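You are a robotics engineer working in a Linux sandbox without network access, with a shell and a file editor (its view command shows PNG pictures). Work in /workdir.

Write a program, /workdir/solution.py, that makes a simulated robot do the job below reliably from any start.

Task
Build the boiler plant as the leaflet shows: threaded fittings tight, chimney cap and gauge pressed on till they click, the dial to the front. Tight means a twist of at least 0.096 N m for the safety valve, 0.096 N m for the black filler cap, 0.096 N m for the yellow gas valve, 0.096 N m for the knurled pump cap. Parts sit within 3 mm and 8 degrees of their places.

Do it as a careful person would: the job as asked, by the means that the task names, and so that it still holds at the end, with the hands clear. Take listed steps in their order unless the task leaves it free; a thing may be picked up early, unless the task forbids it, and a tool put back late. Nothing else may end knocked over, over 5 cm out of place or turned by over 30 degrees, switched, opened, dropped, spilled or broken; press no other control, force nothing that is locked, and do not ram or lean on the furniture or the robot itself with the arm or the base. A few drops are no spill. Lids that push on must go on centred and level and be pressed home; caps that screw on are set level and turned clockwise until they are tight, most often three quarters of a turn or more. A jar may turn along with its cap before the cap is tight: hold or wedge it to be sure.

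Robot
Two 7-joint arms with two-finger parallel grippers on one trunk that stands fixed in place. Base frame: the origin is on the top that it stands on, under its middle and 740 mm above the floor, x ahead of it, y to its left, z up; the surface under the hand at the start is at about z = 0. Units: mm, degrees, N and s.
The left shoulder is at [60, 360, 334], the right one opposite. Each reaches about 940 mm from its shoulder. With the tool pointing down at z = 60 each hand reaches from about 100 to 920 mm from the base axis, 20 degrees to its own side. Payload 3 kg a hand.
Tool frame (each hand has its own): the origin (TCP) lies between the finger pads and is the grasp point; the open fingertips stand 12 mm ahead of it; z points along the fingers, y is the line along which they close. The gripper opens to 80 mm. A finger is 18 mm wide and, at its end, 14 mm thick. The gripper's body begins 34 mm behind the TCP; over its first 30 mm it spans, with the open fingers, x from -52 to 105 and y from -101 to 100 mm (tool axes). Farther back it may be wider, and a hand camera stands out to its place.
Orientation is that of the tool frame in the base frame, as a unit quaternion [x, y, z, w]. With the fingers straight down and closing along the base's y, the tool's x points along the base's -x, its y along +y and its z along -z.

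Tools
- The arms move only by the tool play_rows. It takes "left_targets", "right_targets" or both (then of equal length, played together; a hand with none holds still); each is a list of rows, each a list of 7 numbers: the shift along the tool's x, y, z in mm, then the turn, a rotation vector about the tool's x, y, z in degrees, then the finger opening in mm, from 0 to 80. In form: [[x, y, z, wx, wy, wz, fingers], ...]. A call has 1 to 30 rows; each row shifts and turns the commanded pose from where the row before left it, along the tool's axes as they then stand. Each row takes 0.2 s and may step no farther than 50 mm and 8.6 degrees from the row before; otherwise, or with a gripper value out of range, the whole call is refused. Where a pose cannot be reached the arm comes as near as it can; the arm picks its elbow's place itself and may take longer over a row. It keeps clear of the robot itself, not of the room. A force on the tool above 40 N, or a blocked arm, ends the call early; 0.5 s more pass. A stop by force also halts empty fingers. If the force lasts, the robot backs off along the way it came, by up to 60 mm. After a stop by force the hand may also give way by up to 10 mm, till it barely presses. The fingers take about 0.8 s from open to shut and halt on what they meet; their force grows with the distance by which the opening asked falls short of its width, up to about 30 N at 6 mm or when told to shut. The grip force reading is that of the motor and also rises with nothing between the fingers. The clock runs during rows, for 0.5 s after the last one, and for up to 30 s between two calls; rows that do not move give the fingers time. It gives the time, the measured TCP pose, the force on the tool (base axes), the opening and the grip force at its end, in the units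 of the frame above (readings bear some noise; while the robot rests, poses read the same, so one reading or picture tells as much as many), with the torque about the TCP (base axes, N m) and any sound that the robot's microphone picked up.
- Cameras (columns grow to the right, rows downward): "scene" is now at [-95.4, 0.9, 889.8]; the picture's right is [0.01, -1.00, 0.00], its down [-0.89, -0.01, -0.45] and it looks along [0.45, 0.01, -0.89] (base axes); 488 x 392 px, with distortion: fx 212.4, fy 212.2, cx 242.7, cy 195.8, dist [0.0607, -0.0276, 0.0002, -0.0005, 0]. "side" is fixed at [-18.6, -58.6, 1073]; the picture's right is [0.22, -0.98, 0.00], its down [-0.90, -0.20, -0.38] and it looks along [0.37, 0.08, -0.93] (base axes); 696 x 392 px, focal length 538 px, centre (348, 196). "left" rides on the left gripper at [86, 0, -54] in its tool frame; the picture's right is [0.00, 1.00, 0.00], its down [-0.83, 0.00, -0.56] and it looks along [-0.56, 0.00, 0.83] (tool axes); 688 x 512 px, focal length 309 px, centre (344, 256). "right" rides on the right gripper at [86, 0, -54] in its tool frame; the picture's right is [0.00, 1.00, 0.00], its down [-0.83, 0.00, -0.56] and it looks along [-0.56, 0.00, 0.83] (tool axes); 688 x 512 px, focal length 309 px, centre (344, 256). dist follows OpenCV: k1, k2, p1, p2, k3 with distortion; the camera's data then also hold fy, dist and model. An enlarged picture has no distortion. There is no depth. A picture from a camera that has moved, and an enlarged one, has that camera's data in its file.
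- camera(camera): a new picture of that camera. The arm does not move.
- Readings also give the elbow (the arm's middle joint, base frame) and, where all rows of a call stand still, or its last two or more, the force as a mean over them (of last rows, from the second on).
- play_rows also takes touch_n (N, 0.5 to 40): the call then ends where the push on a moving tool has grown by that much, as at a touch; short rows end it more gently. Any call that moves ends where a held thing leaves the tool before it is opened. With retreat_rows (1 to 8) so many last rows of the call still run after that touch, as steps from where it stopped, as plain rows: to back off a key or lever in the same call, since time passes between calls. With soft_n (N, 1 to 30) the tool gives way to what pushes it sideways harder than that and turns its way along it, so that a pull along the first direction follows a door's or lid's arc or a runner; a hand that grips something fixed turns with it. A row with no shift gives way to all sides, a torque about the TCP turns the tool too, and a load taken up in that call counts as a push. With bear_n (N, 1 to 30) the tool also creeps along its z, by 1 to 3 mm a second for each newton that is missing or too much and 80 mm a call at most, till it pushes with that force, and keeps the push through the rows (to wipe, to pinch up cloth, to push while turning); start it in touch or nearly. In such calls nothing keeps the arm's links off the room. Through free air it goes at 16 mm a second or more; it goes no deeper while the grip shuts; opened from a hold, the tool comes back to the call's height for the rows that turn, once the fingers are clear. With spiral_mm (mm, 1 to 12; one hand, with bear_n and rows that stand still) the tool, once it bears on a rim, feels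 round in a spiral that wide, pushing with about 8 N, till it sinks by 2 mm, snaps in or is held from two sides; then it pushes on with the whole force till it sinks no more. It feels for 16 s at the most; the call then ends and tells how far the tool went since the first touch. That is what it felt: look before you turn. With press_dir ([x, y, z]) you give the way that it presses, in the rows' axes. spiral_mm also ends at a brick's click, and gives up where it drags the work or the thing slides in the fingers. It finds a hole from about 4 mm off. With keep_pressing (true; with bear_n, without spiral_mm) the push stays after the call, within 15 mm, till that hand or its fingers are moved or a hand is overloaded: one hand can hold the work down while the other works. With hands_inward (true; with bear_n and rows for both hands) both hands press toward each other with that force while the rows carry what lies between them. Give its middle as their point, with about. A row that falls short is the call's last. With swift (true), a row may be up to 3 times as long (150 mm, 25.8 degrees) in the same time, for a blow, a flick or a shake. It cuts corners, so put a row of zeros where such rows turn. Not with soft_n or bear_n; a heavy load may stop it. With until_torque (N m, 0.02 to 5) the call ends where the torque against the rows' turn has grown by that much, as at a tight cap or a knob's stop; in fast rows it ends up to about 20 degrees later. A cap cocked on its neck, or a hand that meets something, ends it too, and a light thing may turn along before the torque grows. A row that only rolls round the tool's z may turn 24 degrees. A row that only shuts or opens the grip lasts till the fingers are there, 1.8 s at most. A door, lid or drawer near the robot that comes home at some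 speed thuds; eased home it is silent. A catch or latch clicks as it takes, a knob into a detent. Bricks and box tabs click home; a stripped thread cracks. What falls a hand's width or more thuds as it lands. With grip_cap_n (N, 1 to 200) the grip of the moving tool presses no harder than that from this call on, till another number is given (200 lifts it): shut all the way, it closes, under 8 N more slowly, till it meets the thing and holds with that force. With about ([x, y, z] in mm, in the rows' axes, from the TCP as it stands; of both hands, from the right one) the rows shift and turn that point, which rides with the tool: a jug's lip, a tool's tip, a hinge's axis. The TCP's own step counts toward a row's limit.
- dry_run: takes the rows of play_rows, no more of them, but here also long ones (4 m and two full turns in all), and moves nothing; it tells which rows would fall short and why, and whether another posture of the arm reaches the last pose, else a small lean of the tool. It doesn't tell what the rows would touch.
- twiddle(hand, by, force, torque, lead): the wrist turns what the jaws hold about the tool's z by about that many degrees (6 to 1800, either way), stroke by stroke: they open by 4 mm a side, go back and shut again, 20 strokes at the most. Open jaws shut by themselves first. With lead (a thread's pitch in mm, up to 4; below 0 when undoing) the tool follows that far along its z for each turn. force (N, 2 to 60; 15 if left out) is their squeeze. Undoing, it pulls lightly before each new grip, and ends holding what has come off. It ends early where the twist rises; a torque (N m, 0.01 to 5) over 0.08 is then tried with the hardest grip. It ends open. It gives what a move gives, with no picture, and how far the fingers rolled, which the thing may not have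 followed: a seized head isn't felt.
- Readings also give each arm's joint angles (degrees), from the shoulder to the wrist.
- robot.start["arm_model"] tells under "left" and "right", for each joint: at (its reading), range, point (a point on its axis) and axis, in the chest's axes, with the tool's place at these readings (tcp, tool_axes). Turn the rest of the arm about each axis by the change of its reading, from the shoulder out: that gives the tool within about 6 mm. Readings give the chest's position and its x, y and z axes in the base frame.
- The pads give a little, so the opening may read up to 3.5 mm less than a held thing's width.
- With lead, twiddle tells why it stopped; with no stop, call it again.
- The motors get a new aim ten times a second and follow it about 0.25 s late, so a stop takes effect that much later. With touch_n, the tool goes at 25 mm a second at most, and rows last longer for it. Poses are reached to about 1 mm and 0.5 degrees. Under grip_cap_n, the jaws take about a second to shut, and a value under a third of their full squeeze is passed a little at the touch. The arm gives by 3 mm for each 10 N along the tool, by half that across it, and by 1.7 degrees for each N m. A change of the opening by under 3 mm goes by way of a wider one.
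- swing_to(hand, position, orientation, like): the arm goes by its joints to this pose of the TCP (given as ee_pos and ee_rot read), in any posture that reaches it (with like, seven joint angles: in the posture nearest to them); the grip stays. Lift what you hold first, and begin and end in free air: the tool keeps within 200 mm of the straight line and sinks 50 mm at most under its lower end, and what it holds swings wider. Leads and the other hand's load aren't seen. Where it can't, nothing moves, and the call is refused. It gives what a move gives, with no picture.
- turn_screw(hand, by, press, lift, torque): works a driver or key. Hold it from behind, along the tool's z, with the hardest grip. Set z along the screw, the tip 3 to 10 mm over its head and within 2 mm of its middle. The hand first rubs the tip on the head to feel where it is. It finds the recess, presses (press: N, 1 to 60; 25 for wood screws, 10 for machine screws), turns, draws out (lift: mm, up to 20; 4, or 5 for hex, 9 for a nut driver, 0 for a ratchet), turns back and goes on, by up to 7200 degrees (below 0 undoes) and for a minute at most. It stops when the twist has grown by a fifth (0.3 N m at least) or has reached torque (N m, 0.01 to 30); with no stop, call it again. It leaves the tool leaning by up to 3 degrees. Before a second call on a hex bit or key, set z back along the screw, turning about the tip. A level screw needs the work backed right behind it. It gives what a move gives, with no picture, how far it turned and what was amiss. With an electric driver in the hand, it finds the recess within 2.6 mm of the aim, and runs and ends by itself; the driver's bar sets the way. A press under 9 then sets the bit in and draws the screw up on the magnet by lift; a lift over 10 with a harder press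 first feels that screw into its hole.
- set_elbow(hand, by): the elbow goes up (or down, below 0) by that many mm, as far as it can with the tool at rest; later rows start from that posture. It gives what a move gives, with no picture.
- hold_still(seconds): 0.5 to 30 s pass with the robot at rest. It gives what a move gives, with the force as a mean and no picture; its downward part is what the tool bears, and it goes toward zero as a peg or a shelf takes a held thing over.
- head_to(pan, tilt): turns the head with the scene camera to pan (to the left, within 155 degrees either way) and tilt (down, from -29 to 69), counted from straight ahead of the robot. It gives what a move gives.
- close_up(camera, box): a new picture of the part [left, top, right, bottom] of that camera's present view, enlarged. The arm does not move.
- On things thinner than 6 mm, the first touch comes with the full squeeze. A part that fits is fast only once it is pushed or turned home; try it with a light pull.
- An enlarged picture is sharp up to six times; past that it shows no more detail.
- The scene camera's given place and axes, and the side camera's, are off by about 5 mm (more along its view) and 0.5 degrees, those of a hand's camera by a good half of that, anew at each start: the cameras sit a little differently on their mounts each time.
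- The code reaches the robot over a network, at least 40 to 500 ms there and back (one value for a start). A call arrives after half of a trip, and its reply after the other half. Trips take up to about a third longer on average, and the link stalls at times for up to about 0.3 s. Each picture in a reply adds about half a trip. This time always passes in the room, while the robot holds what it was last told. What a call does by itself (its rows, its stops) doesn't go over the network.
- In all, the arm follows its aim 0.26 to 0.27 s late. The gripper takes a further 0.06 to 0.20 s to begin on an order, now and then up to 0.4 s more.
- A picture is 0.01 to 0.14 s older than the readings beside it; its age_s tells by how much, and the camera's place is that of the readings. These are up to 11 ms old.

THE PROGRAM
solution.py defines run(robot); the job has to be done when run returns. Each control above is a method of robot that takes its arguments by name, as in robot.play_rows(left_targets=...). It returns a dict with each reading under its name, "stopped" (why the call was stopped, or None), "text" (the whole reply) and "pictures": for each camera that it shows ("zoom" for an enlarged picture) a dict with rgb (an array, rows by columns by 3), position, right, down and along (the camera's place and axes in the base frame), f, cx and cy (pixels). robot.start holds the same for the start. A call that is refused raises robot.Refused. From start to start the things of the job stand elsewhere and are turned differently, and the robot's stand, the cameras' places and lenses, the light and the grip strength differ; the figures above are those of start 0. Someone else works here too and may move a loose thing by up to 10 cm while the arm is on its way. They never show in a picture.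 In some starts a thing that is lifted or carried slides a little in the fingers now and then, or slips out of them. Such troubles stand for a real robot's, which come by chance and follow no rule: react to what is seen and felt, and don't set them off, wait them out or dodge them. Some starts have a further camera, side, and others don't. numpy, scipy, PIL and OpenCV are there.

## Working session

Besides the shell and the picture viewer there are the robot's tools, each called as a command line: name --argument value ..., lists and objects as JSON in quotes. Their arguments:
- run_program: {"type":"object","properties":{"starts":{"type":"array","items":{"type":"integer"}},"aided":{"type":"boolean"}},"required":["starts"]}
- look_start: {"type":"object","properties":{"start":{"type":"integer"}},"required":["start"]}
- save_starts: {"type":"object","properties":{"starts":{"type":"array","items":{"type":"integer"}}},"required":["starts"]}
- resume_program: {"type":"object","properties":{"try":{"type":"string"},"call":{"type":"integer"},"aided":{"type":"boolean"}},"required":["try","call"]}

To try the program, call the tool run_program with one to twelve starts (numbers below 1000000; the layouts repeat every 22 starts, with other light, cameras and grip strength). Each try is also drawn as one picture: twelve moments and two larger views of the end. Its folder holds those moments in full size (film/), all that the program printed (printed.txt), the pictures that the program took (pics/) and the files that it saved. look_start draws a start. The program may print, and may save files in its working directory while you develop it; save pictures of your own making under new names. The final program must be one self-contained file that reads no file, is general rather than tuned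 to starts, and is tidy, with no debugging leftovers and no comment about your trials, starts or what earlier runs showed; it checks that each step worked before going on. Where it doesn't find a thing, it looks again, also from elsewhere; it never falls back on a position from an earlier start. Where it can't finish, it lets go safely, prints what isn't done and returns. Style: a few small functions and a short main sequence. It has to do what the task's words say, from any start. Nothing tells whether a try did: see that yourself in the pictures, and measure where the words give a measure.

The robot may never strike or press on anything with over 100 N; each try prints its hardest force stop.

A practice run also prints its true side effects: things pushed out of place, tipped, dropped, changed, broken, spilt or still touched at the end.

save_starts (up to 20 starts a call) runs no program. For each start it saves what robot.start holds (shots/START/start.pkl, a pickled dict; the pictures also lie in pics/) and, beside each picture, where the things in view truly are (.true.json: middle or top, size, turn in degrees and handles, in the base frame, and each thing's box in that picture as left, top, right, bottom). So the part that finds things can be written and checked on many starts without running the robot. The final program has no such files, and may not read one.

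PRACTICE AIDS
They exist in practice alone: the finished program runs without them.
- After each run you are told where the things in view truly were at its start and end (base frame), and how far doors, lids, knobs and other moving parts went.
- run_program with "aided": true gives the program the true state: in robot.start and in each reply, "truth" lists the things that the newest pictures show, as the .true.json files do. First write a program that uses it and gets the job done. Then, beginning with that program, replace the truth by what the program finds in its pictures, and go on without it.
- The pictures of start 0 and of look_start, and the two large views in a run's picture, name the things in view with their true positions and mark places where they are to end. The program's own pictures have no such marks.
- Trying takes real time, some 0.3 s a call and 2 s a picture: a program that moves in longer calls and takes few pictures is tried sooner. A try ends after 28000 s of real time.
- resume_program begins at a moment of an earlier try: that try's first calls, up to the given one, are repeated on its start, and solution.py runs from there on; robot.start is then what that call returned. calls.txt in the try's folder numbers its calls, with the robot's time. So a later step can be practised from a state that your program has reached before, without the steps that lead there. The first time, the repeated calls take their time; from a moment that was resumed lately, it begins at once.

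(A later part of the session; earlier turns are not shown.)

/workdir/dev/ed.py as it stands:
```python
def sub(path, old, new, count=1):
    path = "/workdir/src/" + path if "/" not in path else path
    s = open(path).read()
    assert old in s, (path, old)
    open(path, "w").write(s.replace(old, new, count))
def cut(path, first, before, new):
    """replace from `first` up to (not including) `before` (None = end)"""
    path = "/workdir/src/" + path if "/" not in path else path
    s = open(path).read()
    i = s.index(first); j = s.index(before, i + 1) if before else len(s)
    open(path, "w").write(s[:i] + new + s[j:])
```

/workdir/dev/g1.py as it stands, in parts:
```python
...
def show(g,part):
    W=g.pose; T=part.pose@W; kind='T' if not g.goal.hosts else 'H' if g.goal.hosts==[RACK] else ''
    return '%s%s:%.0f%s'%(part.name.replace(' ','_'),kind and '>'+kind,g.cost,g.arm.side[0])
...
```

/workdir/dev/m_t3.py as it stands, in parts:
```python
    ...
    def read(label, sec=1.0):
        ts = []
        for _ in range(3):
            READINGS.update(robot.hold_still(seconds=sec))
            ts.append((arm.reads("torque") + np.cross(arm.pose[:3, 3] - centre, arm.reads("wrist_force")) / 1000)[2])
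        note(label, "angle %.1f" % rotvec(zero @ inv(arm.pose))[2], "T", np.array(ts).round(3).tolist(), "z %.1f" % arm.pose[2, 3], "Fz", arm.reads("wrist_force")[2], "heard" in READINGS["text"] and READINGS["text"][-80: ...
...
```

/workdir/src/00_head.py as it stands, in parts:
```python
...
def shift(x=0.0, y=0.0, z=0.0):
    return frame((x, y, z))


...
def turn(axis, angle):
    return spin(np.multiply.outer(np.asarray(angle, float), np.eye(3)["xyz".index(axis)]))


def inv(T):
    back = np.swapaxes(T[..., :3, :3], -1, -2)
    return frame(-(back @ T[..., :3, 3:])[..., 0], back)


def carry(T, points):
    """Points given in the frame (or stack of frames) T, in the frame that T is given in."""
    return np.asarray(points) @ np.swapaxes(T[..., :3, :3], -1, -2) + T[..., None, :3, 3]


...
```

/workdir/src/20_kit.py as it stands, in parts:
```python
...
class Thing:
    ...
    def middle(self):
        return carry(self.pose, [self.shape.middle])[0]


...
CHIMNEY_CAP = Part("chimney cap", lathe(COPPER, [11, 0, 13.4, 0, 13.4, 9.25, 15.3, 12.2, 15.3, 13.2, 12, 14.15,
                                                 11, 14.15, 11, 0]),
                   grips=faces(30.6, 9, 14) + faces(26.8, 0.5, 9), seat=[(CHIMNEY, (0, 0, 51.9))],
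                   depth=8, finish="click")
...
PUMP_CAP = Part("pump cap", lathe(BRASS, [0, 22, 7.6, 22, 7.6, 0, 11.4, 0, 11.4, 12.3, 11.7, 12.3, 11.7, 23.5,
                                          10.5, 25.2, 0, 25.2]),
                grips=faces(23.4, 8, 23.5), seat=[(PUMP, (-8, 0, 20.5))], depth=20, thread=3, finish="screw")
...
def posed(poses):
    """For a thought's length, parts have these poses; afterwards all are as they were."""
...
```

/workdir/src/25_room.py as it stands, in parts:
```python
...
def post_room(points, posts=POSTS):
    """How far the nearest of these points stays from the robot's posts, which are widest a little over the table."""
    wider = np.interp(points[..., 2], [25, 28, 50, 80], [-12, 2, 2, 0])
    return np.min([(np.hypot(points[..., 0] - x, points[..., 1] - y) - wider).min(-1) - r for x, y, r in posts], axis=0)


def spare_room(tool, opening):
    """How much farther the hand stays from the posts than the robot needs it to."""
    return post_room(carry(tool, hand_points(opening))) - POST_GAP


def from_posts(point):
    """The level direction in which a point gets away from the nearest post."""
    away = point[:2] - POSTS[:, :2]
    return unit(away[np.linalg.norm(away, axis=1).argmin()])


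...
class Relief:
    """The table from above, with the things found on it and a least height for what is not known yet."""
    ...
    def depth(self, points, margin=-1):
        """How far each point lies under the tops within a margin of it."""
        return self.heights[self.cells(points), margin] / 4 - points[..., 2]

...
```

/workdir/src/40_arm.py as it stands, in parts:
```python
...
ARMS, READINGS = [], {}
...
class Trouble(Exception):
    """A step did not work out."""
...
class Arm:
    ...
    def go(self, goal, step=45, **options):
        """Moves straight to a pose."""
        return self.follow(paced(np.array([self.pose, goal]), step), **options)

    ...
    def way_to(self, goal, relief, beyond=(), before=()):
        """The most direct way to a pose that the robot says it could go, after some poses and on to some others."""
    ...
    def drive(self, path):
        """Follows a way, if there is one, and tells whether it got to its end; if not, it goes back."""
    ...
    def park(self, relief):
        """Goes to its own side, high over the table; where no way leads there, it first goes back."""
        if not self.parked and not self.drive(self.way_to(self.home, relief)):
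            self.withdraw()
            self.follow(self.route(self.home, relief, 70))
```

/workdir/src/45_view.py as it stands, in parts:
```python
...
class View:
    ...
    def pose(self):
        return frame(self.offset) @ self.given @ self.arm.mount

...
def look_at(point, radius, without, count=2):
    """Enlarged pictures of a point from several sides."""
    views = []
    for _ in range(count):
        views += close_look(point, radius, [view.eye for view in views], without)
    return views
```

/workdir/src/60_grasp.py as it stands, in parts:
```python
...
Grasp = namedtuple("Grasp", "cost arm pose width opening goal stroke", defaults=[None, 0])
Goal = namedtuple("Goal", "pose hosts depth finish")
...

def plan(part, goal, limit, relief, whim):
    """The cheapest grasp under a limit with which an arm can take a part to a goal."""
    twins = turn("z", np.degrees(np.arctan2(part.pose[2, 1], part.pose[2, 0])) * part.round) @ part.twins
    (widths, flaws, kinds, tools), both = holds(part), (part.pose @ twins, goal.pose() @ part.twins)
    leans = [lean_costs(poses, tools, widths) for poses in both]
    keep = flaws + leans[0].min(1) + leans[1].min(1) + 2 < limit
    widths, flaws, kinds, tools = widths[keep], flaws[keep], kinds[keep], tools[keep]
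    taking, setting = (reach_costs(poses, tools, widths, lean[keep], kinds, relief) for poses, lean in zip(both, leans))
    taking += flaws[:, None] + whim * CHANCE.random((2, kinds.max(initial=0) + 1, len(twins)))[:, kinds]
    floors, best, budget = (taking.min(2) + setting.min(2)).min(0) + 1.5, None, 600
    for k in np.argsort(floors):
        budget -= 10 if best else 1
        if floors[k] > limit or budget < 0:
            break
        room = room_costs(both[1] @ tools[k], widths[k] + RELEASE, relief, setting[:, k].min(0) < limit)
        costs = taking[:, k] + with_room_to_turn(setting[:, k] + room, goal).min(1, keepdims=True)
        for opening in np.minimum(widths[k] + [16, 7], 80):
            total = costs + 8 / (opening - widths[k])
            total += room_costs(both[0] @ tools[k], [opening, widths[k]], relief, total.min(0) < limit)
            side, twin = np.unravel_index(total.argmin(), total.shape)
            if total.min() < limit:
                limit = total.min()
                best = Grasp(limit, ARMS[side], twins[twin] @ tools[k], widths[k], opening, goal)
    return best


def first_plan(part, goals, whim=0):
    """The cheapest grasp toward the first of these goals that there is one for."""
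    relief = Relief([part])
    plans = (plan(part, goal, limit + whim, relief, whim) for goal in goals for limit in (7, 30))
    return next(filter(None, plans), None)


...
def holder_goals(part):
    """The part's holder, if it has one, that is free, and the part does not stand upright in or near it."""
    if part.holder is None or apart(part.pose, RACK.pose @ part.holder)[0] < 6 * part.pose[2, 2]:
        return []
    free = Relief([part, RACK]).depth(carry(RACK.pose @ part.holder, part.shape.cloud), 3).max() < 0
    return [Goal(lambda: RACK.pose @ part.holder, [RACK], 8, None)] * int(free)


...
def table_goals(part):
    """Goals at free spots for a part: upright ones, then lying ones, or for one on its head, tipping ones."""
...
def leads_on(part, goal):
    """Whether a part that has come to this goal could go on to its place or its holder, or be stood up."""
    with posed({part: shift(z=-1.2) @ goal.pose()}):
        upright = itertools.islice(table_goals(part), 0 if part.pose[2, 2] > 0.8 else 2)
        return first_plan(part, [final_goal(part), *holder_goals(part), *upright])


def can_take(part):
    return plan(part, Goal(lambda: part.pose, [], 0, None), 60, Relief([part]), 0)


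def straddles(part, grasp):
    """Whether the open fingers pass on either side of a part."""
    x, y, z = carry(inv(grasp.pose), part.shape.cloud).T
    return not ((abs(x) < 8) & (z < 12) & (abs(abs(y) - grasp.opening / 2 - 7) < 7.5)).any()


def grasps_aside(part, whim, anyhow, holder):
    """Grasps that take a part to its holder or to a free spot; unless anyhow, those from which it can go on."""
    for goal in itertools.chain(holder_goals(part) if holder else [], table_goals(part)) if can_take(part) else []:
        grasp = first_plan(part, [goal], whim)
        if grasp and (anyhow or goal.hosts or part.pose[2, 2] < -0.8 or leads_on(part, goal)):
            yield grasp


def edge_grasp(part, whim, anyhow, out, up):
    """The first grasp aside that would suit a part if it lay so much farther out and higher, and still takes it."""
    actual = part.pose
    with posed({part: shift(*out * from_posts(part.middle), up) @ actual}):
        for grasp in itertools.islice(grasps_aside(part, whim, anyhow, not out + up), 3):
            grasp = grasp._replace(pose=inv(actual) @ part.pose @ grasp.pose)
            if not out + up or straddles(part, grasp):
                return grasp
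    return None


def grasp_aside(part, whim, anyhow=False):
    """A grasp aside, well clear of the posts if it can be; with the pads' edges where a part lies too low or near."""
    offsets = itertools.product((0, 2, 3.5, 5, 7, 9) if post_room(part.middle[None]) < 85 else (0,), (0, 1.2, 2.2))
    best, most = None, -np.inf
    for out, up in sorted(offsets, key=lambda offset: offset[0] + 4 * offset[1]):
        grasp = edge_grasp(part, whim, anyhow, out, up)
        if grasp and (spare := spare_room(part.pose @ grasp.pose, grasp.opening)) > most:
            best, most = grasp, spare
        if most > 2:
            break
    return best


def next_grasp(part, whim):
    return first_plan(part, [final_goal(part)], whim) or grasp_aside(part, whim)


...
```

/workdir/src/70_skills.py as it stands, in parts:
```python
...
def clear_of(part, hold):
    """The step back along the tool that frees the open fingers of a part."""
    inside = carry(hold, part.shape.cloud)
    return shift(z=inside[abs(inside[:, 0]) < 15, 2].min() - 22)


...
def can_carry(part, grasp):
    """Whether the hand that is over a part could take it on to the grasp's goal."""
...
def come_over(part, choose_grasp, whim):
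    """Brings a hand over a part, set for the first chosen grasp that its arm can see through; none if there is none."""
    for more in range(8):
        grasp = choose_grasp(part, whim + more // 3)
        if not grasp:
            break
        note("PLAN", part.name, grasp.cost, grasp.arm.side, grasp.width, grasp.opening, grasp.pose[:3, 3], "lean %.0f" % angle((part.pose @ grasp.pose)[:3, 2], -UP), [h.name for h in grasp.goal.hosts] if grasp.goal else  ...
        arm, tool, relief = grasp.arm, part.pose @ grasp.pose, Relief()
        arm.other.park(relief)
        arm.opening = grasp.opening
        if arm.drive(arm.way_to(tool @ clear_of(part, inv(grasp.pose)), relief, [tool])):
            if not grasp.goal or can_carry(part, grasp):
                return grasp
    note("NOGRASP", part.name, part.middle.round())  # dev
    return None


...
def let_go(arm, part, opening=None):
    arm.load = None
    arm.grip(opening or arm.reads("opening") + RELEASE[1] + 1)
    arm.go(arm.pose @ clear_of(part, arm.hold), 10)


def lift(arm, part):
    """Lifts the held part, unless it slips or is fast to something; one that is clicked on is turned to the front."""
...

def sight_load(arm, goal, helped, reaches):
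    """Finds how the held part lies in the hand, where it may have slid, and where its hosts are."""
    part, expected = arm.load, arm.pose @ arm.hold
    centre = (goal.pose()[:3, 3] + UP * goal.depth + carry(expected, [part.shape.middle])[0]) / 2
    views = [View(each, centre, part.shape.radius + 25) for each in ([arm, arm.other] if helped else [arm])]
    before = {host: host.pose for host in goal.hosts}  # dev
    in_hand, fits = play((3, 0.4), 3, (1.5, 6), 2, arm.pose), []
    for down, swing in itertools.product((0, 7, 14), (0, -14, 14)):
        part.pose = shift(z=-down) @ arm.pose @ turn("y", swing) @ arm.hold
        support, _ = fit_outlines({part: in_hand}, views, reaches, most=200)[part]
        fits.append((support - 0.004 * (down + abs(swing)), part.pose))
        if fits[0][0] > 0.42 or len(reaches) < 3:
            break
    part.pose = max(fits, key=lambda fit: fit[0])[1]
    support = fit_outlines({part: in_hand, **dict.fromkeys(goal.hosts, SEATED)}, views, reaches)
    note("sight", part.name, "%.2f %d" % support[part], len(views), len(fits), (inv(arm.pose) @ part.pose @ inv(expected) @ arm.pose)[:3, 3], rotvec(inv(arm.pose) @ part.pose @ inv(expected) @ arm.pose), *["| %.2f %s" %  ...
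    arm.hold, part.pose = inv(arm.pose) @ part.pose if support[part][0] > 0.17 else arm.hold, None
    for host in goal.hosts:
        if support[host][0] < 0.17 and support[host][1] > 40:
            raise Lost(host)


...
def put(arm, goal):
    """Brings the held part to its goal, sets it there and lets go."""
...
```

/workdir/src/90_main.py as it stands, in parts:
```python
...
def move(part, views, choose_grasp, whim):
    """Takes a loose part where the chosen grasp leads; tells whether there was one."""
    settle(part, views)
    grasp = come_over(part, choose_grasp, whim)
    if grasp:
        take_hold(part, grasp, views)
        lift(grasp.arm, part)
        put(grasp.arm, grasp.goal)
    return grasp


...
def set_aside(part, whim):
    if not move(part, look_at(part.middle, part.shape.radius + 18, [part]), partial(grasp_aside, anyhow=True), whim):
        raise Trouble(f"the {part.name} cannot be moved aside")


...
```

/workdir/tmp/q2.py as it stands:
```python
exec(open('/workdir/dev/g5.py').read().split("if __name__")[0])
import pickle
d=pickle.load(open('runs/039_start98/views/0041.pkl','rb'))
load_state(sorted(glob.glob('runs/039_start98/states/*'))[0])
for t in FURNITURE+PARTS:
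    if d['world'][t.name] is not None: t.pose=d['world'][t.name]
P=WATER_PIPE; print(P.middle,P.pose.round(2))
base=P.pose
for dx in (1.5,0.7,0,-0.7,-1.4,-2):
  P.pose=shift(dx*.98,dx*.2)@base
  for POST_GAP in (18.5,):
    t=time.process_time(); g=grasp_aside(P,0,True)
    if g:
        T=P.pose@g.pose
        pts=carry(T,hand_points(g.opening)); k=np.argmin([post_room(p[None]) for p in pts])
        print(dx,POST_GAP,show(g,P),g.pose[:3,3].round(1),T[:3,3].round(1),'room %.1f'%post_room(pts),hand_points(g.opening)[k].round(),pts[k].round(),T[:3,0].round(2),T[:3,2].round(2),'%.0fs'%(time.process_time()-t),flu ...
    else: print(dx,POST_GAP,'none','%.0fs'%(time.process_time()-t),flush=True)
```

```bash
cd /workdir; for s in 32 54; do echo == $s; awk '/ROUND 1/{p=1} p' runs/040_start$s/log.txt | grep -v "view \|choose\|guess\|flip\|travel" | cut -c1-230 | sed 's/\[ *[0-9]* cpu *[0-9]* t/[/' | grep -v "play r" | grep -A12 "PLAN blue\|NOGRASP" | head -64; done; for s in 10 76 98 120; do echo == $s; grep -A2 -B4 "gripped blue" runs/040_start$s/log.txt | cut -c1-200; done; cat tmp/g1_040.txt | cut -c1-260
```

```text
== 32
[ 269.4] PLAN blue pipe 13.97 left 11.90 27.90 [-11.54  12.21  33.38] lean 25 []
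[ 307.2]   play l 34  [ 197.6 -310.6   92.3] F [0.1 1.  0.3] T [-0.01 -0.02 -0.01] w 28.1 
[ 308.9]   play l 34  [ 197.6 -309.2   34.9] F [-0.1 -0.9  0.6] T [ 0.   -0.01  0.01] w 28.1 
[ 308.9] hover blue pipe 0.58 196.00 d[-0.49 -0.42 -0.65] tilt 0.3 yaw -0.2
[ 311.4]   play l 3  [ 195.9 -312.2   32.4] F [-0.5 -0.1 -0.3] T [0.01 0.03 0.  ] w 28.1 
[ 313.4]   play l 6 {'touch_n': 5} [ 192.7 -317.1   19.7] F [-0.4  0.1 -0.2] T [-0.04  0.   -0.01] w 28.1 
[ 314.9]   play l 1  [ 191.3 -317.5   20.1] F [-3.3  0.3  2. ] T [ 0.02  0.04 -0.05] w 10.5 
[ 314.9] gripped blue pipe 10.5 11.90 0.02 -0.71 1.09 25.9
[ 317.0]   play l 8 {'touch_n': 12} [ 199.2 -315.7   35.1] F [0.6 0.5 0.1] T [ 0.04 -0.01  0.02] w 0.2 row 7: the held thing left the tool; 
[ 317.0] TROUBLE the blue pipe is not where it was
[ 321.9]   play l 18  [428.5  77.1 241.4] F [-1.4 -0.4  0.2] T [-0.01 -0.02 -0.04] w 0.2 
[ 328.5]   play l 24  [277.   23.1 218.1] F [ 0.3  0.  -0.3] T [0.   0.03 0.02] w 0.2 
[ 336.3]   play l 35  [393.3 -61.2 258.1] F [ 0.1 -0.5  0.5] T [-0.01  0.   -0.02] w 0.2 
--
[ 382.9] NOGRASP blue pipe [ 195. -345.    6.]
[ 382.9] TROUBLE the blue pipe cannot be moved aside
[ 382.9] BLOCKERS []
[ 382.9] ROUND 3
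[ 393.1] inspect blue pipe 0.47 0.09 [ 194. -345.    6.] tilt 92 d[-0.01 -0.1   0.22] tilt 0.2 yaw 0.0
[ 393.1] NOGRASP blue pipe [ 194. -345.    6.]
[ 393.1] TROUBLE the blue pipe cannot be moved aside
[ 393.1] BLOCKERS []
[ 393.1] ROUND 4
[ 403.4] inspect blue pipe 0.45 0.46 [ 195. -345.    6.] tilt 92 d[-0.57  0.28 -0.34] tilt 0.2 yaw -0.1
[ 403.4] NOGRASP blue pipe [ 195. -345.    6.]
[ 403.4] TROUBLE the blue pipe cannot be moved aside
[ 403.4] BLOCKERS []
[ 403.4] ROUND 5
[ 413.8] inspect blue pipe 0.47 0.08 [ 194. -345.    6.] tilt 92 d[ 0.68 -0.31  0.46] tilt 0.3 yaw 0.1
[ 413.8] NOGRASP blue pipe [ 194. -345.    6.]
[ 413.8] TROUBLE the blue pipe cannot be moved aside
[ 413.8] BLOCKERS []
== 54
[ 262.5] PLAN blue pipe 13.95 left 11.90 27.90 [-11.58  12.2   33.44] lean 25 []
[ 293.8]   play l 34  [ 198.7 -310.7   92.4] F [-0.1  0.   0.3] T [ 0.01 -0.01 -0.02] w 27.7 
[ 295.4]   play l 34  [ 197.6 -309.6   34. ] F [-0.5  0.1  0. ] T [-0.02  0.01  0.01] w 27.7 
[ 295.4] hover blue pipe 0.57 188.00 d[-0.08  0.01 -1.56] tilt 0.2 yaw -0.0
[ 297.7]   play l 3  [ 198.  -311.3   31.7] F [-0.4 -0.1 -0.4] T [-0.03 -0.01  0.01] w 27.7 
[ 299.7]   play l 6 {'touch_n': 5} [ 191.7 -316.9   19.1] F [-0.2 -0.5  0.4] T [-0.01 -0.02  0.01] w 27.7 
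[ 301.1]   play l 1  [ 190.6 -317.    19.2] F [-2.5 -0.6  0.5] T [-0.01  0.03 -0.05] w 10.4 
[ 301.1] gripped blue pipe 10.4 11.90 0.63 0.05 0.64 26.4
[ 303.7]   play l 8 {'touch_n': 12} [ 201.8 -315.1   42.6] F [-0.3  0.1 -0.3] T [-0.01 -0.01 -0.01] w 0.0 row 8: the held thing left the tool; 
[ 303.7] TROUBLE the blue pipe is not where it was
[ 308.4]   play l 18  [427.8  78.6 240.3] F [ 0.7 -1.   0. ] T [0.01 0.01 0.  ] w 0.0 
[ 314.7]   play l 24  [276.8  21.2 218.7] F [ 0.3 -0.5 -0.5] T [0.   0.02 0.04] w 0.0 
[ 322.3]   play l 35  [391.7 -61.2 263.5] F [ 1.3 -0.5 -0.6] T [-0.03 -0.01  0.02] w 0.0 
--
[ 544.2] NOGRASP blue pipe [ 195. -372.    6.]
[ 544.2] TROUBLE the blue pipe cannot be moved aside
[ 544.2] BLOCKERS ['chimney cap', 'pump cap']
[ 582.0] inspect chimney cap 0.58 0.76 [ 273. -365.   16.] tilt 0 d[-0.82  0.44  0.29] tilt 3.4 yaw -5.3
[ 582.0] PLAN chimney cap 10.53 left 30.60 46.60 [-0.03  0.75 20.1 ] lean 5 []
[ 597.3]   play l 35  [ 282.9 -362.5   92. ] F [-0.1  0.1  0.5] T [ 0.02 -0.01  0.  ] w 46.5 
[ 599.1]   play l 35  [ 274.5 -363.8   46.5] F [ 0.3 -0.3 -0.8] T [-0.01 -0.03 -0.01] w 46.5 
[ 599.1] hover chimney cap 0.51 151.00 d[ 1.52 -0.59  0.35] tilt 0.1 yaw -0.0
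[ 601.5]   play l 4  [ 273.3 -363.2   39.9] F [ 0.1 -0.8 -0.2] T [0. 0. 0.] w 46.5 
[ 603.3]   play l 5 {'touch_n': 5} [ 273.1 -364.8   30.1] F [ 1.   0.2 -0.1] T [ 0.    0.   -0.02] w 46.5 
[ 604.7]   play l 1  [ 273.3 -364.9   30.3] F [0.  0.2 0.3] T [-0.04 -0.02  0.  ] w 27.6 
[ 604.7] gripped chimney cap 27.6 30.60 0.46 1.24 0.31 26.4
[ 607.2]   play l 8 {'touch_n': 12} [ 273.5 -364.1   55.2] F [-0.2 -0.6 -0.5] T [-0.03 -0.01  0.  ] w 27.6 
--
[ 885.1] PLAN blue pipe 29.55 right 48.90 64.90 [-1.19 10.75 21.74] lean 33 []
[ 894.1] DRY right 21 0 [ 291. -341.   28.] (row 2: joint 4, 7 at its end (1 is at the shoulder); 7.0 mm and 0.0 degrees; another posture of the arm reaches the last pose)
[ 894.1] DRY right 24 70 [ 291. -341.   28.] (row 2: joint 4, 7 at its end (1 is at the shoulder); 7.0 mm and 0.0 degrees; another posture of the arm reaches the last pose)
[ 894.1] DRY right 27 150 [ 291. -341.   28.] (row 2: joint 4, 7 at its end (1 is at the shoulder); 7.0 mm and 0.0 degrees; another posture of the arm reaches the last pose)
[ 894.1] DRY right 21 0 [ 291. -341.   28.] (row 2: joint 4, 7 at its end (1 is at the shoulder); 7.0 mm and 0.0 degrees; another posture of the arm reaches the last pose)
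[ 894.1] DRY right 24 70 [ 291. -341.   28.] (row 2: joint 4, 7 at its end (1 is at the shoulder); 7.0 mm and 0.0 degrees; another posture of the arm reaches the last pose)
[ 894.1] DRY right 27 150 [ 291. -341.   28.] (row 2: joint 4, 7 at its end (1 is at the shoulder); 7.0 mm and 0.0 degrees; another posture of the arm reaches the last pose)
[ 894.1] DRY right 21 0 [ 291. -341.   28.] (row 2: joint 4, 7 at its end (1 is at the shoulder); 7.0 mm and 0.0 degrees; another posture of the arm reaches the last pose)
[ 894.1] DRY right 24 70 [ 291. -341.   28.] (row 2: joint 4, 7 at its end (1 is at the shoulder); 7.0 mm and 0.0 degrees; another posture of the arm reaches the last pose)
[ 894.1] DRY right 27 150 [ 291. -341.   28.] (row 2: joint 4, 7 at its end (1 is at the shoulder); 7.0 mm and 0.0 degrees; another posture of the arm reaches the last pose)
[ 894.1] NOGRASP blue pipe [ 195. -372.    6.]
[ 894.1] TROUBLE the blue pipe cannot be moved aside
[ 894.1] BLOCKERS []
[ 894.1] ROUND 4
[ 907.9] inspect blue pipe 0.38 0.46 [ 195. -372.    6.] tilt 92 d[ 0.13 -0.16  0.29] tilt 0.1 yaw 0.1
[ 907.9] PLAN blue pipe 29.93 right 48.90 64.90 [-1.18 10.75 21.74] lean 33 []
[ 914.4] DRY right 21 0 [ 291. -341.   28.] (row 3: joint 4, 7 at its end (1 is at the shoulder); 3.0 mm and 0.0 degrees; another posture of the arm reaches the last pose)
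[ 914.4] DRY right 24 70 [ 291. -341.   28.] (row 3: joint 4, 7 at its end (1 is at the shoulder); 3.0 mm and 0.0 degrees; another posture of the arm reaches the last pose)
[ 914.4] DRY right 28 150 [ 291. -341.   28.] (row 3: joint 4, 7 at its end (1 is at the shoulder); 3.0 mm and 0.0 degrees; another posture of the arm reaches the last pose)
[ 914.4] DRY right 21 0 [ 291. -341.   28.] (row 3: joint 4, 7 at its end (1 is at the shoulder); 3.0 mm and 0.0 degrees; another posture of the arm reaches the last pose)
[ 914.4] DRY right 24 70 [ 291. -341.   28.] (row 3: joint 4, 7 at its end (1 is at the shoulder); 3.0 mm and 0.0 degrees; another posture of the arm reaches the last pose)
[ 914.4] DRY right 28 150 [ 291. -341.   28.] (row 3: joint 4, 7 at its end (1 is at the shoulder); 3.0 mm and 0.0 degrees; another posture of the arm reaches the last pose)
[ 914.4] DRY right 21 0 [ 291. -341.   28.] (row 3: joint 4, 7 at its end (1 is at the shoulder); 3.0 mm and 0.0 degrees; another posture of the arm reaches the last pose)
[ 914.4] DRY right 24 70 [ 291. -341.   28.] (row 3: joint 4, 7 at its end (1 is at the shoulder); 3.0 mm and 0.0 degrees; another posture of the arm reaches the last pose)
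[ 914.4] DRY right 28 150 [ 291. -341.   28.] (row 3: joint 4, 7 at its end (1 is at the shoulder); 3.0 mm and 0.0 degrees; another posture of the arm reaches the last pose)
[ 914.4] NOGRASP blue pipe [ 195. -372.    6.]
[ 914.4] TROUBLE the blue pipe cannot be moved aside
[ 914.4] BLOCKERS []
[ 914.4] ROUND 5
[ 914.4] DRY right 11 0 [ 318. -372.  143.] (row 4: joint 4, 7 at its end (1 is at the shoulder); 8.0 mm and 0.0 degrees; another posture of the arm reaches the last pose)
[ 914.4] DRY right 14 70 [ 318. -372.  143.] (row 4: joint 4, 7 at its end (1 is at the shoulder); 8.0 mm and 0.0 degrees; another posture of the arm reaches the last pose)
[ 914.4] DRY right 17 150 [ 318. -372.  143.] (row 4: joint 4, 7 at its end (1 is at the shoulder); 8.0 mm and 0.0 degrees; another posture of the arm reaches the last pose)
[ 914.4] DRY right 10 0 [ 302. -434.  143.] (row 4: joint 4, 7 at its end (1 is at the shoulder); 8.0 mm and 0.0 degrees; another posture of the arm reaches the last pose)
[ 914.4] DRY right 13 70 [ 302. -434.  143.] (row 4: joint 4, 7 at its end (1 is at the shoulder); 8.0 mm and 0.0 degrees; another posture of the arm reaches the last pose)
[ 914.4] DRY right 16 150 [ 302. -434.  143.] (row 4: joint 4, 7 at its end (1 is at the shoulder); 8.0 mm and 0.0 degrees; another posture of the arm reaches the last pose)
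[ 914.4] DRY right 13 0 [ 291. -537.  185.] (row 4: joint 4, 7 at its end (1 is at the shoulder); 8.0 mm and 0.0 degrees; another posture of the arm reaches the last pose)
== 10
[ 702 cpu 115 t 435.4] hover blue pipe 0.58 199.00 d[0.14 0.6  1.27] tilt 0.3 yaw 0.1
[ 704 cpu 115 t 438.0]   play l 4  [ 195.4 -311.9   32.2] F [-0.6  0.   0.1] T [0. 0. 0.] w 19.1 
[ 706 cpu 115 t 439.9]   play l 6 {'touch_n': 5} [ 191.2 -316.3   15.9] F [0.3 0.5 1. ] T [ 0.03  0.   -0.02] w 19.1 
[ 708 cpu 115 t 441.1]   play l 1  [ 190.5 -316.5   16. ] F [-1.8 -1.   1.1] T [ 0.02 -0.03 -0.06] w 10.9 
[ 708 cpu 115 t 441.1] gripped blue pipe 10.9 11.90 0.22 0.33 -0.94 25.1
[ 713 cpu 115 t 443.5]   play l 8 {'touch_n': 12} [ 200.8 -312.8   42.5] F [0.7 0.  0.6] T [ 0.02 -0.01  0.04] w 10.8 
[ 718 cpu 115 t 447.4]   play l 14  [ 348.1 -159.7   48.5] F [ 0.2 -0.3 -0.2] T [ 0.    0.03 -0.03] w 10.9 
== 76
[ 468 cpu  73 t 283.8] hover blue pipe 0.52 216.00 d[ 0.22  0.4  -1.18] tilt 0.5 yaw 0.1
[ 469 cpu  73 t 285.6]   play l 3  [ 196.7 -312.2   32.4] F [ 0.  -0.2 -0.2] T [-0.04 -0.03 -0.01] w 27.9 
[ 472 cpu  73 t 287.5]   play l 6 {'touch_n': 5} [ 191.6 -315.7   18.2] F [-0.2 -1.3  1.6] T [-0.05 -0.05 -0.04] w 27.9 
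[ 474 cpu  73 t 288.6]   play l 1  [ 190.6 -315.9   18.3] F [-2.6 -0.7  1.4] T [-0.02  0.03 -0.09] w 10.1 
[ 474 cpu  73 t 288.6] gripped blue pipe 10.1 11.90 0.03 0.71 0.14 41.7
[ 479 cpu  73 t 290.9]   play l 8 {'touch_n': 12} [ 201.3 -312.7   42.5] F [-0.2  0.2 -0.5] T [-0.01  0.01  0.01] w 10.0 
[ 487 cpu  73 t 295.8]   play l 20  [246.3 -71.2  40.9] F [0.1 0.6 0.6] T [-0.01 -0.03  0.  ] w 10.0 
== 98
[ 555 cpu  83 t 323.9] hover blue pipe 0.53 205.00 d[-1.07  0.14  1.15] tilt 0.3 yaw 0.2
[ 557 cpu  83 t 326.8]   play l 4  [ 196.7 -312.5   32.3] F [0.2 0.1 0.4] T [0.01 0.   0.02] w 28.6 
[ 560 cpu  83 t 329.0]   play l 6 {'touch_n': 5} [ 191.3 -316.4   18.1] F [0.2 0.  1.3] T [0.01 0.03 0.01] w 28.6 
[ 563 cpu  83 t 330.7]   play l 1  [ 190.8 -316.4   18.1] F [-2.   0.1  1.3] T [ 0.02  0.01 -0.04] w 10.4 
[ 563 cpu  83 t 330.7] gripped blue pipe 10.4 11.90 0.57 0.20 -0.21 25.3
[ 567 cpu  83 t 333.1]   play l 8 {'touch_n': 12} [ 201.1 -313.4   42.2] F [ 1.2 -0.2  0.5] T [-0.02  0.   -0.01] w 10.3 
[ 574 cpu  83 t 337.6]   play l 14  [ 348.8 -160.5   50.9] F [ 0.3 -0.3 -0.6] T [ 0.   -0.01  0.01] w 10.3 
== 120
[ 460 cpu  64 t 268.4] hover blue pipe 0.50 204.00 d[0.33 0.39 1.25] tilt 0.4 yaw 0.2
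[ 461 cpu  64 t 270.2]   play l 3  [ 195.6 -310.5   34.2] F [ 0.5 -0.1 -0.3] T [ 0.   -0.02  0.01] w 28.5 
[ 464 cpu  64 t 272.1]   play l 6 {'touch_n': 5} [ 190.9 -316.4   17.8] F [-0.1 -1.   1.7] T [-0.05 -0.04 -0.02] w 28.5 
[ 466 cpu  64 t 273.3]   play l 1  [ 189.9 -316.3   16.9] F [-3.2 -0.2  1.4] T [ 0.03  0.02 -0.09] w 10.4 
[ 466 cpu  64 t 273.3] gripped blue pipe 10.4 11.90 0.54 -0.58 0.45 31.2
[ 471 cpu  64 t 275.6]   play l 8 {'touch_n': 12} [ 199.6 -311.9   43.1] F [ 0.7 -0.1  0.2] T [ 0.   -0.02 -0.02] w 10.4 
[ 479 cpu  64 t 280.6]   play l 21  [246.9 -70.5  40.5] F [ 1.4 -0.6 -0.1] T [ 0.    0.   -0.01] w 10.4 
0 moves 23 cpu 67 gas_valve>H:5l yellow_pipe>T:22r white_pipe>H:5l left_saddle:12l (fil 105/7) (saf 108/9) chimney_cap:12l wing_valve:13l pump_cap:11l (pum 24/17) (gas 108/6) blue_pipe:14l
1 moves 25 cpu 50 dome>T:5l wing_valve>H:12l gas_valve>T:5l white_pipe>H:15l filler_cap>T:12l filler_cap:14l (fil 105/7) (saf 108/9) dome:13r gauge:18r chimney_cap:14l wing_valve:13l pump_cap:11l (pum 21/17) (gas 108/5)
2 moves 23 cpu 67 gas_valve>H:6l yellow_pipe>H:3r white_pipe>H:4l left_saddle:12r right_saddle:14l boiler:15l filler_cap:11l (fil 102/7) (saf 108/9) chimney_cap:14l wing_valve:11r pump_cap:10l (pum 21/17) (gas 54/8)
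3 moves 22 cpu 71 filler_cap:10l (fil 105/7) (saf 108/9) chimney_cap:14r wing_valve>T:18r wing_valve>T:20l wing_valve:11r pump_cap:11r (pum 21/17) (gas 108/5)
4 moves 24 cpu 69 safety_valve>H:4l gas_valve>H:5l (fil 105/7) (saf 108/9) dome>T:13l chimney_cap:12l pump>T:11r wing_valve:11r pump_cap:11l (pum 21/17) (gas 108/6)
5 moves 25 cpu 65 left_saddle>T:13r safety_valve>H:7r yellow_pipe>H:3l left_saddle:17r (fil 102/7) (saf 105/9) chimney_cap>T:17l chimney_cap>T:11l chimney_cap:15l pump:11l gas_tank:19l wing_valve:11r pump_cap:11l (pum 21/17) (gas 108/5)
6 moves 26 cpu 72 yellow_pipe>T:15r white_pipe>T:11r blue_pipe>T:15l burner:12r filler_cap>T:7l filler_cap:14l (fil 102/7) (saf 108/9) chimney_cap:11l wing_valve:11l pump_cap:11l (pum 18/17) (gas 78/6) white_pipe>T:20l blue_pipe>H:21l
7 moves 23 cpu 72 safety_valve>T:8r burner:12l (fil 105/7) safety_valve:26r (saf 108/9) chimney_cap:11l gas_tank:14r wing_valve:11l pump_cap:10l (pum 18/17) (gas 78/6) yellow_pipe>T:9r yellow_pipe>H:20l blue_pipe:11l
8 moves 23 cpu 69 wing_valve>H:11l gas_valve>H:5l left_saddle:12r right_saddle:10r (fil 102/7) (saf 108/9) chimney_cap:14l wing_valve:13l pump_cap:11l (pum 21/17) (gas 108/5) white_pipe>T:15r blue_pipe:10r
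9 moves 21 cpu 63 safety_valve>H:4l right_saddle:15r burner:11l filler_cap:13l (fil 102/7) (saf 108/9) dome:13r chimney_cap:10l wing_valve:11r pump_cap:11l (pum 21/17) (gas 69/6)
10 moves 23 cpu 98 safety_valve>H:4l left_saddle:10l right_saddle:12r (fil 105/7) (saf 108/9) chimney_cap:11l wing_valve:11l pump_cap:10l (pum 18/17) (gas 78/6) white_pipe:13l blue_pipe>T:13l blue_pipe>H:20l
11 moves 23 cpu 69 gas_valve>H:5l pump_ram>H:4r burner:10l filler_cap>T:18r filler_cap:16r (fil 102/7) (saf 108/9) chimney_cap:12l wing_valve:11l pump_cap:11l (pum 21/17) (gas 108/6) blue_pipe:15r
12 moves 27 cpu 68 gas_valve>H:5l white_pipe>T:3r (fil 105/7) (saf 108/9) NOGRASP-chimney_cap pump>T:19l chimney_cap>T:13l chimney_cap:25r wing_valve:11r pump_cap:11l (pum 18/16) (gas 72/6) pump_ram:14r yellow_pipe>T:12r blue_pipe>T:12r blue_pipe>H:19l
13 moves 23 cpu 55 gas_valve>H:6l blue_pipe>H:3r left_saddle:10l (fil 105/7) (saf 108/9) chimney_cap:11l wing_valve:13l pump_cap:10l (pum 18/17) (gas 72/6) white_pipe>T:24l
14 moves 22 cpu 63 yellow_pipe>H:6l white_pipe>H:5l (fil 102/7) (saf 108/9) chimney_cap:10l gas_tank:11r wing_valve:11l pump_cap:11l (pum 18/17) (gas 78/6)
15 moves 28 cpu 78 wing_valve>T:21r yellow_pipe>T:20r white_pipe>H:7l blue_pipe>T:3r (fil 105/7) NOGRASP-safety_valve gauge>T:7l safety_valve:11l (saf 108/9) chimney_cap:14l wing_valve>T:12r wing_valve>T:20l wing_valve:11r pump_cap:11r (pum 21/17) (gas 108/5) 
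16 moves 22 cpu 62 right_saddle>T:19r white_pipe>H:6l left_saddle:11l burner:15l (fil 105/7) (saf 108/9) chimney_cap:10l wing_valve:11l pump_cap:10l (pum 18/17) (gas 72/6) pump_ram:10l
17 moves 25 cpu 67 NOGRASP-burner safety_valve>H:4l dome>T:7l yellow_pipe>T:9r white_pipe>H:5r NOGRASP-burner burner:12r (fil 105/7) (saf 108/9) chimney_cap:11l wing_valve:19r pump_cap:10l (pum 18/17) (gas 72/6) yellow_pipe>T:20l
18 moves 24 cpu 69 right_saddle>T:20l safety_valve>H:5l white_pipe>T:9r left_saddle:12l (fil 102/7) (saf 108/9) chimney_cap:10l pump:10l wing_valve:11r pump_cap:11r (pum 18/17) (gas 111/5) white_pipe>T:27r
19 moves 22 cpu 64 white_pipe>H:5r filler_cap:11l (fil 105/7) (saf 108/9) chimney_cap:15l pump>T:12r gas_tank:13l wing_valve:13l pump_cap:11l (pum 18/16) (gas 111/7)
```

```bash
cd /workdir && export OMP_NUM_THREADS=1 OPENBLAS_NUM_THREADS=1 && cat > tmp/e1.py <<'E'
exec(open('/workdir/dev/ed.py').read())
cut('src/60_grasp.py','def edge_grasp(','def grasp_aside(','''def edge_grasp(part, whim, anyhow, out, up):
    """The first grasp aside that would suit a part if it lay so much farther out and higher, and still takes it.

    One that is taken farther out than it should be is not lifted, but slid away from the post.
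    """
    actual, outward = part.pose, from_posts(part.middle)
    slid = Goal(lambda: shift(*15 * outward, up) @ actual, [], 0, "slide")
    with posed({part: shift(*out * outward, up) @ actual}):
        grasps = filter(None, [first_plan(part, [slid], whim)]) if out else grasps_aside(part, whim, anyhow, not up)
        for grasp in itertools.islice(grasps, 3):
            grasp = grasp._replace(pose=inv(actual) @ part.pose @ grasp.pose)
            if not out + up or straddles(part, grasp):
                return grasp
    return None


''')
sub('src/70_skills.py','''        arm.opening = grasp.opening
        if arm.drive(arm.way_to(tool @ clear_of(part, inv(grasp.pose)), relief, [tool])):
            if not grasp.goal or can_carry(part, grasp):
                return grasp
''','''        arm.opening, over = grasp.opening, tool @ clear_of(part, inv(grasp.pose))
        path = arm.way_to(over, relief, [tool])
        if path is None and more > 0 and not arm.parked:
            arm.park(relief)
            path = arm.way_to(over, relief, [tool])
        if arm.drive(path) and (not grasp.goal or grasp.goal.finish == "slide" or can_carry(part, grasp)):
            return grasp
''')
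sub('src/70_skills.py','''def sight_load(''','''def slide(arm, part, goal):
    """Slides the held part over the table to a goal, and lets go."""
    arm.go(shift(*(goal.pose() - part.pose)[:2, 3], 0.5) @ arm.pose, 3, touch_n=5)
    part.pose = arm.pose @ arm.hold
    let_go(arm, part)


def sight_load(''')
sub('src/90_main.py','''        lift(grasp.arm, part)
        put(grasp.arm, grasp.goal)
''','''        if grasp.goal.finish == "slide":
            slide(grasp.arm, part, grasp.goal)
        else:
            lift(grasp.arm, part)
            put(grasp.arm, grasp.goal)
''')
sub('src/90_main.py','''    if not move(part, look_at(part.middle, part.shape.radius + 18, [part]), partial(grasp_aside, anyhow=True), whim):
        raise Trouble(f"the {part.name} cannot be moved aside")
''','''    grasp = move(part, look_at(part.middle, part.shape.radius + 18, [part]), partial(grasp_aside, anyhow=True), whim)
    if not grasp or grasp.goal.finish == "slide":
        raise Trouble(f"the {part.name} is not out of the way")
''')
E
python3 tmp/e1.py; sed -i 's/for dx in (1.5,0.7,0,-0.7,-1.4,-2)/for dx in (15,1,0,-1,-2,-4)/; s/print(dx,POST_GAP,show(g,P)/print(dx,g.goal.finish,show(g,P)/' tmp/q2.py; python3 tmp/q2.py;  sed -n 1,110p src/45_view.py
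```

```text
[ 191.64 -333.26    6.39] [[  -0.75   -0.02   -0.67  205.6 ]
 [  -0.67    0.03    0.75 -348.89]
 [   0.      1.     -0.03    7.1 ]
 [   0.      0.      0.      1.  ]]
15 None table 18.1 l w12/19 lean15/15 [-5.4 11.2 36. ] [ 200.1 -315.1   17. ] room 20.1 [-53. -17. -41.] [ 158. -328.   70.] [ 0.73  0.64 -0.26] [-0.17 -0.2  -0.96] 8s
1 18.5 none 1s
0 slide table 15.7 l w12/28 lean25/25 [-11.6  12.2  33.4] [ 191.7 -315.9   18.1] room 21.6 [-53. -17. -41.] [ 156. -322.   77.] [ 0.68  0.59 -0.43] [-0.3  -0.31 -0.9 ] 1s
-1 slide table 15.5 l w12/28 lean25/25 [-11.6  12.2  33.4] [ 190.8 -316.1   18.1] room 20.6 [-53. -17. -41.] [ 155. -322.   77.] [ 0.68  0.59 -0.43] [-0.3  -0.31 -0.9 ] 1s
-2 slide table 15.4 l w12/28 lean25/25 [-11.6  12.2  33.4] [ 189.8 -316.3   18.1] room 19.6 [-53. -17. -41.] [ 154. -322.   77.] [ 0.68  0.59 -0.43] [-0.3  -0.31 -0.9 ] 1s
-4 18.5 none 1s


# ---------------------------------------------------------------- views

class View:
    """A picture of a hand's camera: the whole, or enlarged round a point."""

    def __init__(self, arm, point=None, radius=None):
        self.arm, self.hand, self.offset = arm, arm.pose, np.zeros(3)
        self.robot_parts = [part for each in ARMS for part in each.solids] + [(WRIST, arm.other.pose)]
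        self.arm_balls = np.concatenate([arm.body[:5], arm.other.body[:10], POST_BALLS])
        if radius is None:
            picture = arm.robot.camera(camera=arm.side)["pictures"][arm.side]
        else:
            seen = carry(inv(arm.pose @ LENS @ arm.mount), [point])[0]
            half = np.clip(309 * radius * np.linalg.norm(seen) / seen[2] ** 2, 43, 256) * np.array([344 / 256, 1])
            centre = np.clip(309 * seen[:2] / seen[2] + [344, 256], half, [688, 512] - half)
            box = np.r_[centre - half, centre + half].round().astype(int).tolist()
            picture = arm.robot.close_up(camera=arm.side, box=box)["pictures"]["zoom"]
        self.rgb, self.f, self.centre = picture["rgb"], picture["f"], np.array([picture["cx"], picture["cy"]]) - 0.5
        self.given = frame(picture["position"], np.column_stack([picture[k] for k in ("right", "down", "along")]))
        keep_view(self)  # dev

    @property
    def pose(self):
        return frame(self.offset) @ self.given @ self.arm.mount

    @property
    def eye(self):
        return self.pose[:3, 3]

    def project(self, points):
        pose = self.pose.astype(points.dtype)
        seen = (points - pose[:3, 3]) @ pose[:3, :3]
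        return seen[..., :2] * (self.f / np.maximum(seen[..., 2:], 1)) + self.centre.astype(points.dtype)


def viewpoints(point, distances, slopes):
    """Tool poses from which the camera sees a point, and the directions from that point to the camera."""
    heading, slope, distance = np.array(list(itertools.product(range(0, 360, 15), slopes, distances)), float).T
    sight = (turn("z", heading) @ turn("y", slope))[:, :3, 0] * -1
    turned = turn("z", heading) @ turn("y", np.clip(slope - 64, -30, 8)) @ TOOL_DOWN
    return frame(point + sight * distance[:, None] - (turned @ LENS)[:, :3, 3]) @ turned, sight


def go_and_see(arms, point, relief, distances, slopes, dislike, helping=False):
    """Brings one of the arms to where its camera has the best free sight of a point."""
    poses, sights = viewpoints(point, distances, slopes)
    choices = []
    for arm in arms:
        angles, strain = arm.strain(poses, relief)
        points = carry(poses, hand_points(arm.opening)[::3])
        cost = strain + dislike(sights, (poses @ LENS)[:, :3, 3]) + abs(angles - arm.reads("joint angles")).max(1) / 150
        cost += np.maximum(relief.depth(points).max(1) + 18, 0) * 10 + np.maximum(70 - post_room(points), 0) ** 2 / 100
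        cost += np.maximum(-arm.sign * poses[:, 1, 3], 0) / 100 + 1.5 * (not helping and not arm.other.parked)
        choices += [(cost[k], arm.side, k, arm, angles[k]) for k in np.nonzero((strain < 8) & (cost < 40))[0]]
    failed = []
    for _, _, k, arm, angles in sorted(choices):
        way = np.linspace(arm.reads("joint angles"), angles, 12)[1:]
        fresh = len(failed) < 5 and all(other is not arm or angle(sights[k], sight) > 25 for other, sight in failed)
        if fresh and (not helping or ball_gap(arm.balls(way), arm.other.body).min() > 40):
            if not helping:
                arm.other.park(relief)
            if arm.drive(arm.way_to(poses[k], relief)):
                return arm
            failed.append((arm, sights[k]))
    return None


def unlike(earlier):
    """A dislike for sights near earlier ones."""
    return lambda sights, eyes: sum(6 * np.exp(-(angle(sights, e) / 40) ** 2) for e in earlier)


def survey(points, floor, distances, slopes, count):
    """Whole pictures of each point from several sides, taken from above a least height."""
    views, relief = [], Relief(floor=floor)
    for point in points:
        sights = []
        for _ in range(count):
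            arm = go_and_see([ARMS[int(point[1] < 0)]], point, relief, distances, slopes, unlike(sights))
            if arm:
                views.append(View(arm))
                sights.append(views[-1].eye - point)
    return views


def close_look(point, radius, earlier, without=(), arms=ARMS, targets=None):
    """One more enlarged picture of a point, with a free sight and from another side than these, if it can be had."""
    bodies = [(thing.shape, thing.pose) for thing in standing() if thing not in without]
    bodies += arms[0].other.solids if len(arms) == 1 else []
    quads = np.concatenate([carry(pose, shape.quads) for shape, pose in bodies])
    targets = point + radius / 4 * spread(6) * [1, 1, 0] if targets is None else targets

    def dislike(sights, eyes):
        blocked = np.mean([hidden(eyes, target, quads) for target in targets], axis=0)
        alike = unlike([eye - point for eye in earlier])(sights, eyes)
        return 12 * blocked + alike + np.linalg.norm(eyes - point, axis=1) / 100

    distances = np.array([180, 240, 320]) + radius / 2
    arm = go_and_see(arms, point, Relief(), distances, [32, 45, 58], dislike, helping=len(arms) == 1)
    return [View(arm, point, radius)] if arm else []


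def look_at(point, radius, without, count=2):
    """Enlarged pictures of a point from several sides."""
    views = []
    for _ in range(count):
        views += close_look(point, radius, [view.eye for view in views], without)
    return views
```

```bash
cd /workdir && export OMP_NUM_THREADS=1 OPENBLAS_NUM_THREADS=1 && cat > tmp/e1.py <<'E'
exec(open('/workdir/dev/ed.py').read())
cut('src/60_grasp.py','def straddles(','def next_grasp(','''def straddles(part, tool, opening):
    """Whether the open fingers, at a pose of the tool in the part's frame, pass on either side of the part."""
    x, y, z = carry(inv(tool), part.shape.cloud).T
    return not ((abs(x) < 8) & (z < 12) & (abs(abs(y) - opening / 2 - 7) < 7.5)).any()


def sliding_grasp(part, whim):
    """A grasp to slide a part away from a post: with the pads' edges, chosen as if the part lay farther out."""
    actual, outward = part.pose, from_posts(part.middle)
    if Relief([part]).depth(carry(shift(*15 * outward, 2) @ actual, part.shape.cloud), 1).max() > 0:
        return None
    for spare, up, out in itertools.product((2, 0), (0, 1.2, 2.2), (2, 3.5, 5, 7, 9)):
        thought, slid = shift(*out * outward, up) @ actual, shift(*15 * outward, up) @ actual

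        def suits(pose, opening):
            tool = thought @ pose
            return spare_room(tool, opening) > spare and straddles(part, inv(actual) @ tool, opening)

        with posed({part: thought}):
            grasp = plan(part, Goal(lambda: slid, [], 0, "slide"), 30 + whim, Relief([part]), whim, suits)
        if grasp:
            return grasp._replace(pose=inv(actual) @ thought @ grasp.pose)
    return None


def carrying_grasp(part, whim, anyhow, up):
    """A grasp, so much higher than it should be, that takes a part to its holder or to a free spot;
    unless anyhow, to one from which it can go on.
    """
    actual = part.pose
    with posed({part: shift(z=up) @ actual}):
        for goal in itertools.chain([] if up else holder_goals(part), table_goals(part)) if can_take(part) else []:
            grasp = first_plan(part, [goal], whim)
            if grasp and (anyhow or goal.hosts or part.pose[2, 2] < -0.8 or leads_on(part, goal)):
                return grasp._replace(pose=inv(actual) @ part.pose @ grasp.pose)
    return None


def grasp_aside(part, whim, anyhow=False):
    """A grasp that carries a part aside, higher up if it lies too low, or that slides it if it is too near a post."""
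    grasp = next(filter(None, (carrying_grasp(part, whim, anyhow, up) for up in (0, 1.2, 2.2))), None)
    cramped = spare_room(part.pose @ grasp.pose, grasp.opening) < 2 if grasp else not can_take(part)
    return cramped and post_room(part.middle[None]) < 85 and sliding_grasp(part, whim) or grasp


''')
sub('src/60_grasp.py','''def plan(part, goal, limit, relief, whim):
    """The cheapest grasp under a limit with which an arm can take a part to a goal."""''','''def plan(part, goal, limit, relief, whim, suits=lambda pose, opening: True):
    """The cheapest suitable grasp under a limit with which an arm can take a part to a goal."""''')
sub('src/60_grasp.py','''            if total.min() < limit:
                limit = total.min()
                best = Grasp(limit, ARMS[side]''','''            if total.min() < limit and suits(twins[twin] @ tools[k], opening):
                limit = total.min()
                best = Grasp(limit, ARMS[side]''')
E
python3 tmp/e1.py; sed -i 's/for dx in (15,1,0,-1,-2,-4)/for dx in (30,17,15,13,2,1,0,-1,-2,-4,-6)/' tmp/q2.py; cat >> tmp/q2.py <<'E'
for m,yaw in (((195,-345),-124),((196,-372),-115)):
    P.pose=shift(*m,0)@turn('z',yaw+138)@shift(-191.64,333.26)@base
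    with posed({PUMP_CAP:None,CHIMNEY_CAP:None}):
        t=time.process_time(); g=grasp_aside(P,0,True); print(m,g and g.goal.finish,show(g,P),'%.0fs'%(time.process_time()-t))
E
python3 tmp/q2.py | cut -c1-150
```

```text
[ 191.64 -333.26    6.39] [[  -0.75   -0.02   -0.67  205.6 ]
 [  -0.67    0.03    0.75 -348.89]
 [   0.      1.     -0.03    7.1 ]
 [   0.      0.      0.      1.  ]]
30 18.5 none 2s
17 18.5 none 0s
15 None table 18.1 l w12/19 lean15/15 [-5.4 11.2 36. ] [ 200.1 -315.1   17. ] room 20.1 [-53. -17. -41.] [ 158. -328.   70.] [ 0.73  0.64 -0.26] [-0.1
13 None table 17.6 l w12/19 lean15/15 [-5.4 11.2 36. ] [ 198.2 -315.5   17. ] room 18.1 [-53. -17. -41.] [ 156. -328.   70.] [ 0.73  0.64 -0.26] [-0.1
2 None table 15.6 l w12/28 lean25/25 [-7.2 11.3 36. ] [ 188.8 -316.5   17.1] room 18.5 [-53. -17. -41.] [ 153. -323.   76.] [ 0.68  0.59 -0.43] [-0.3 
1 18.5 none 0s
0 18.5 none 0s
-1 18.5 none 0s
-2 18.5 none 0s
-4 18.5 none 0s
-6 18.5 none 0s
(195, -345) None NONE 0s
(196, -372) None NONE 0s
```

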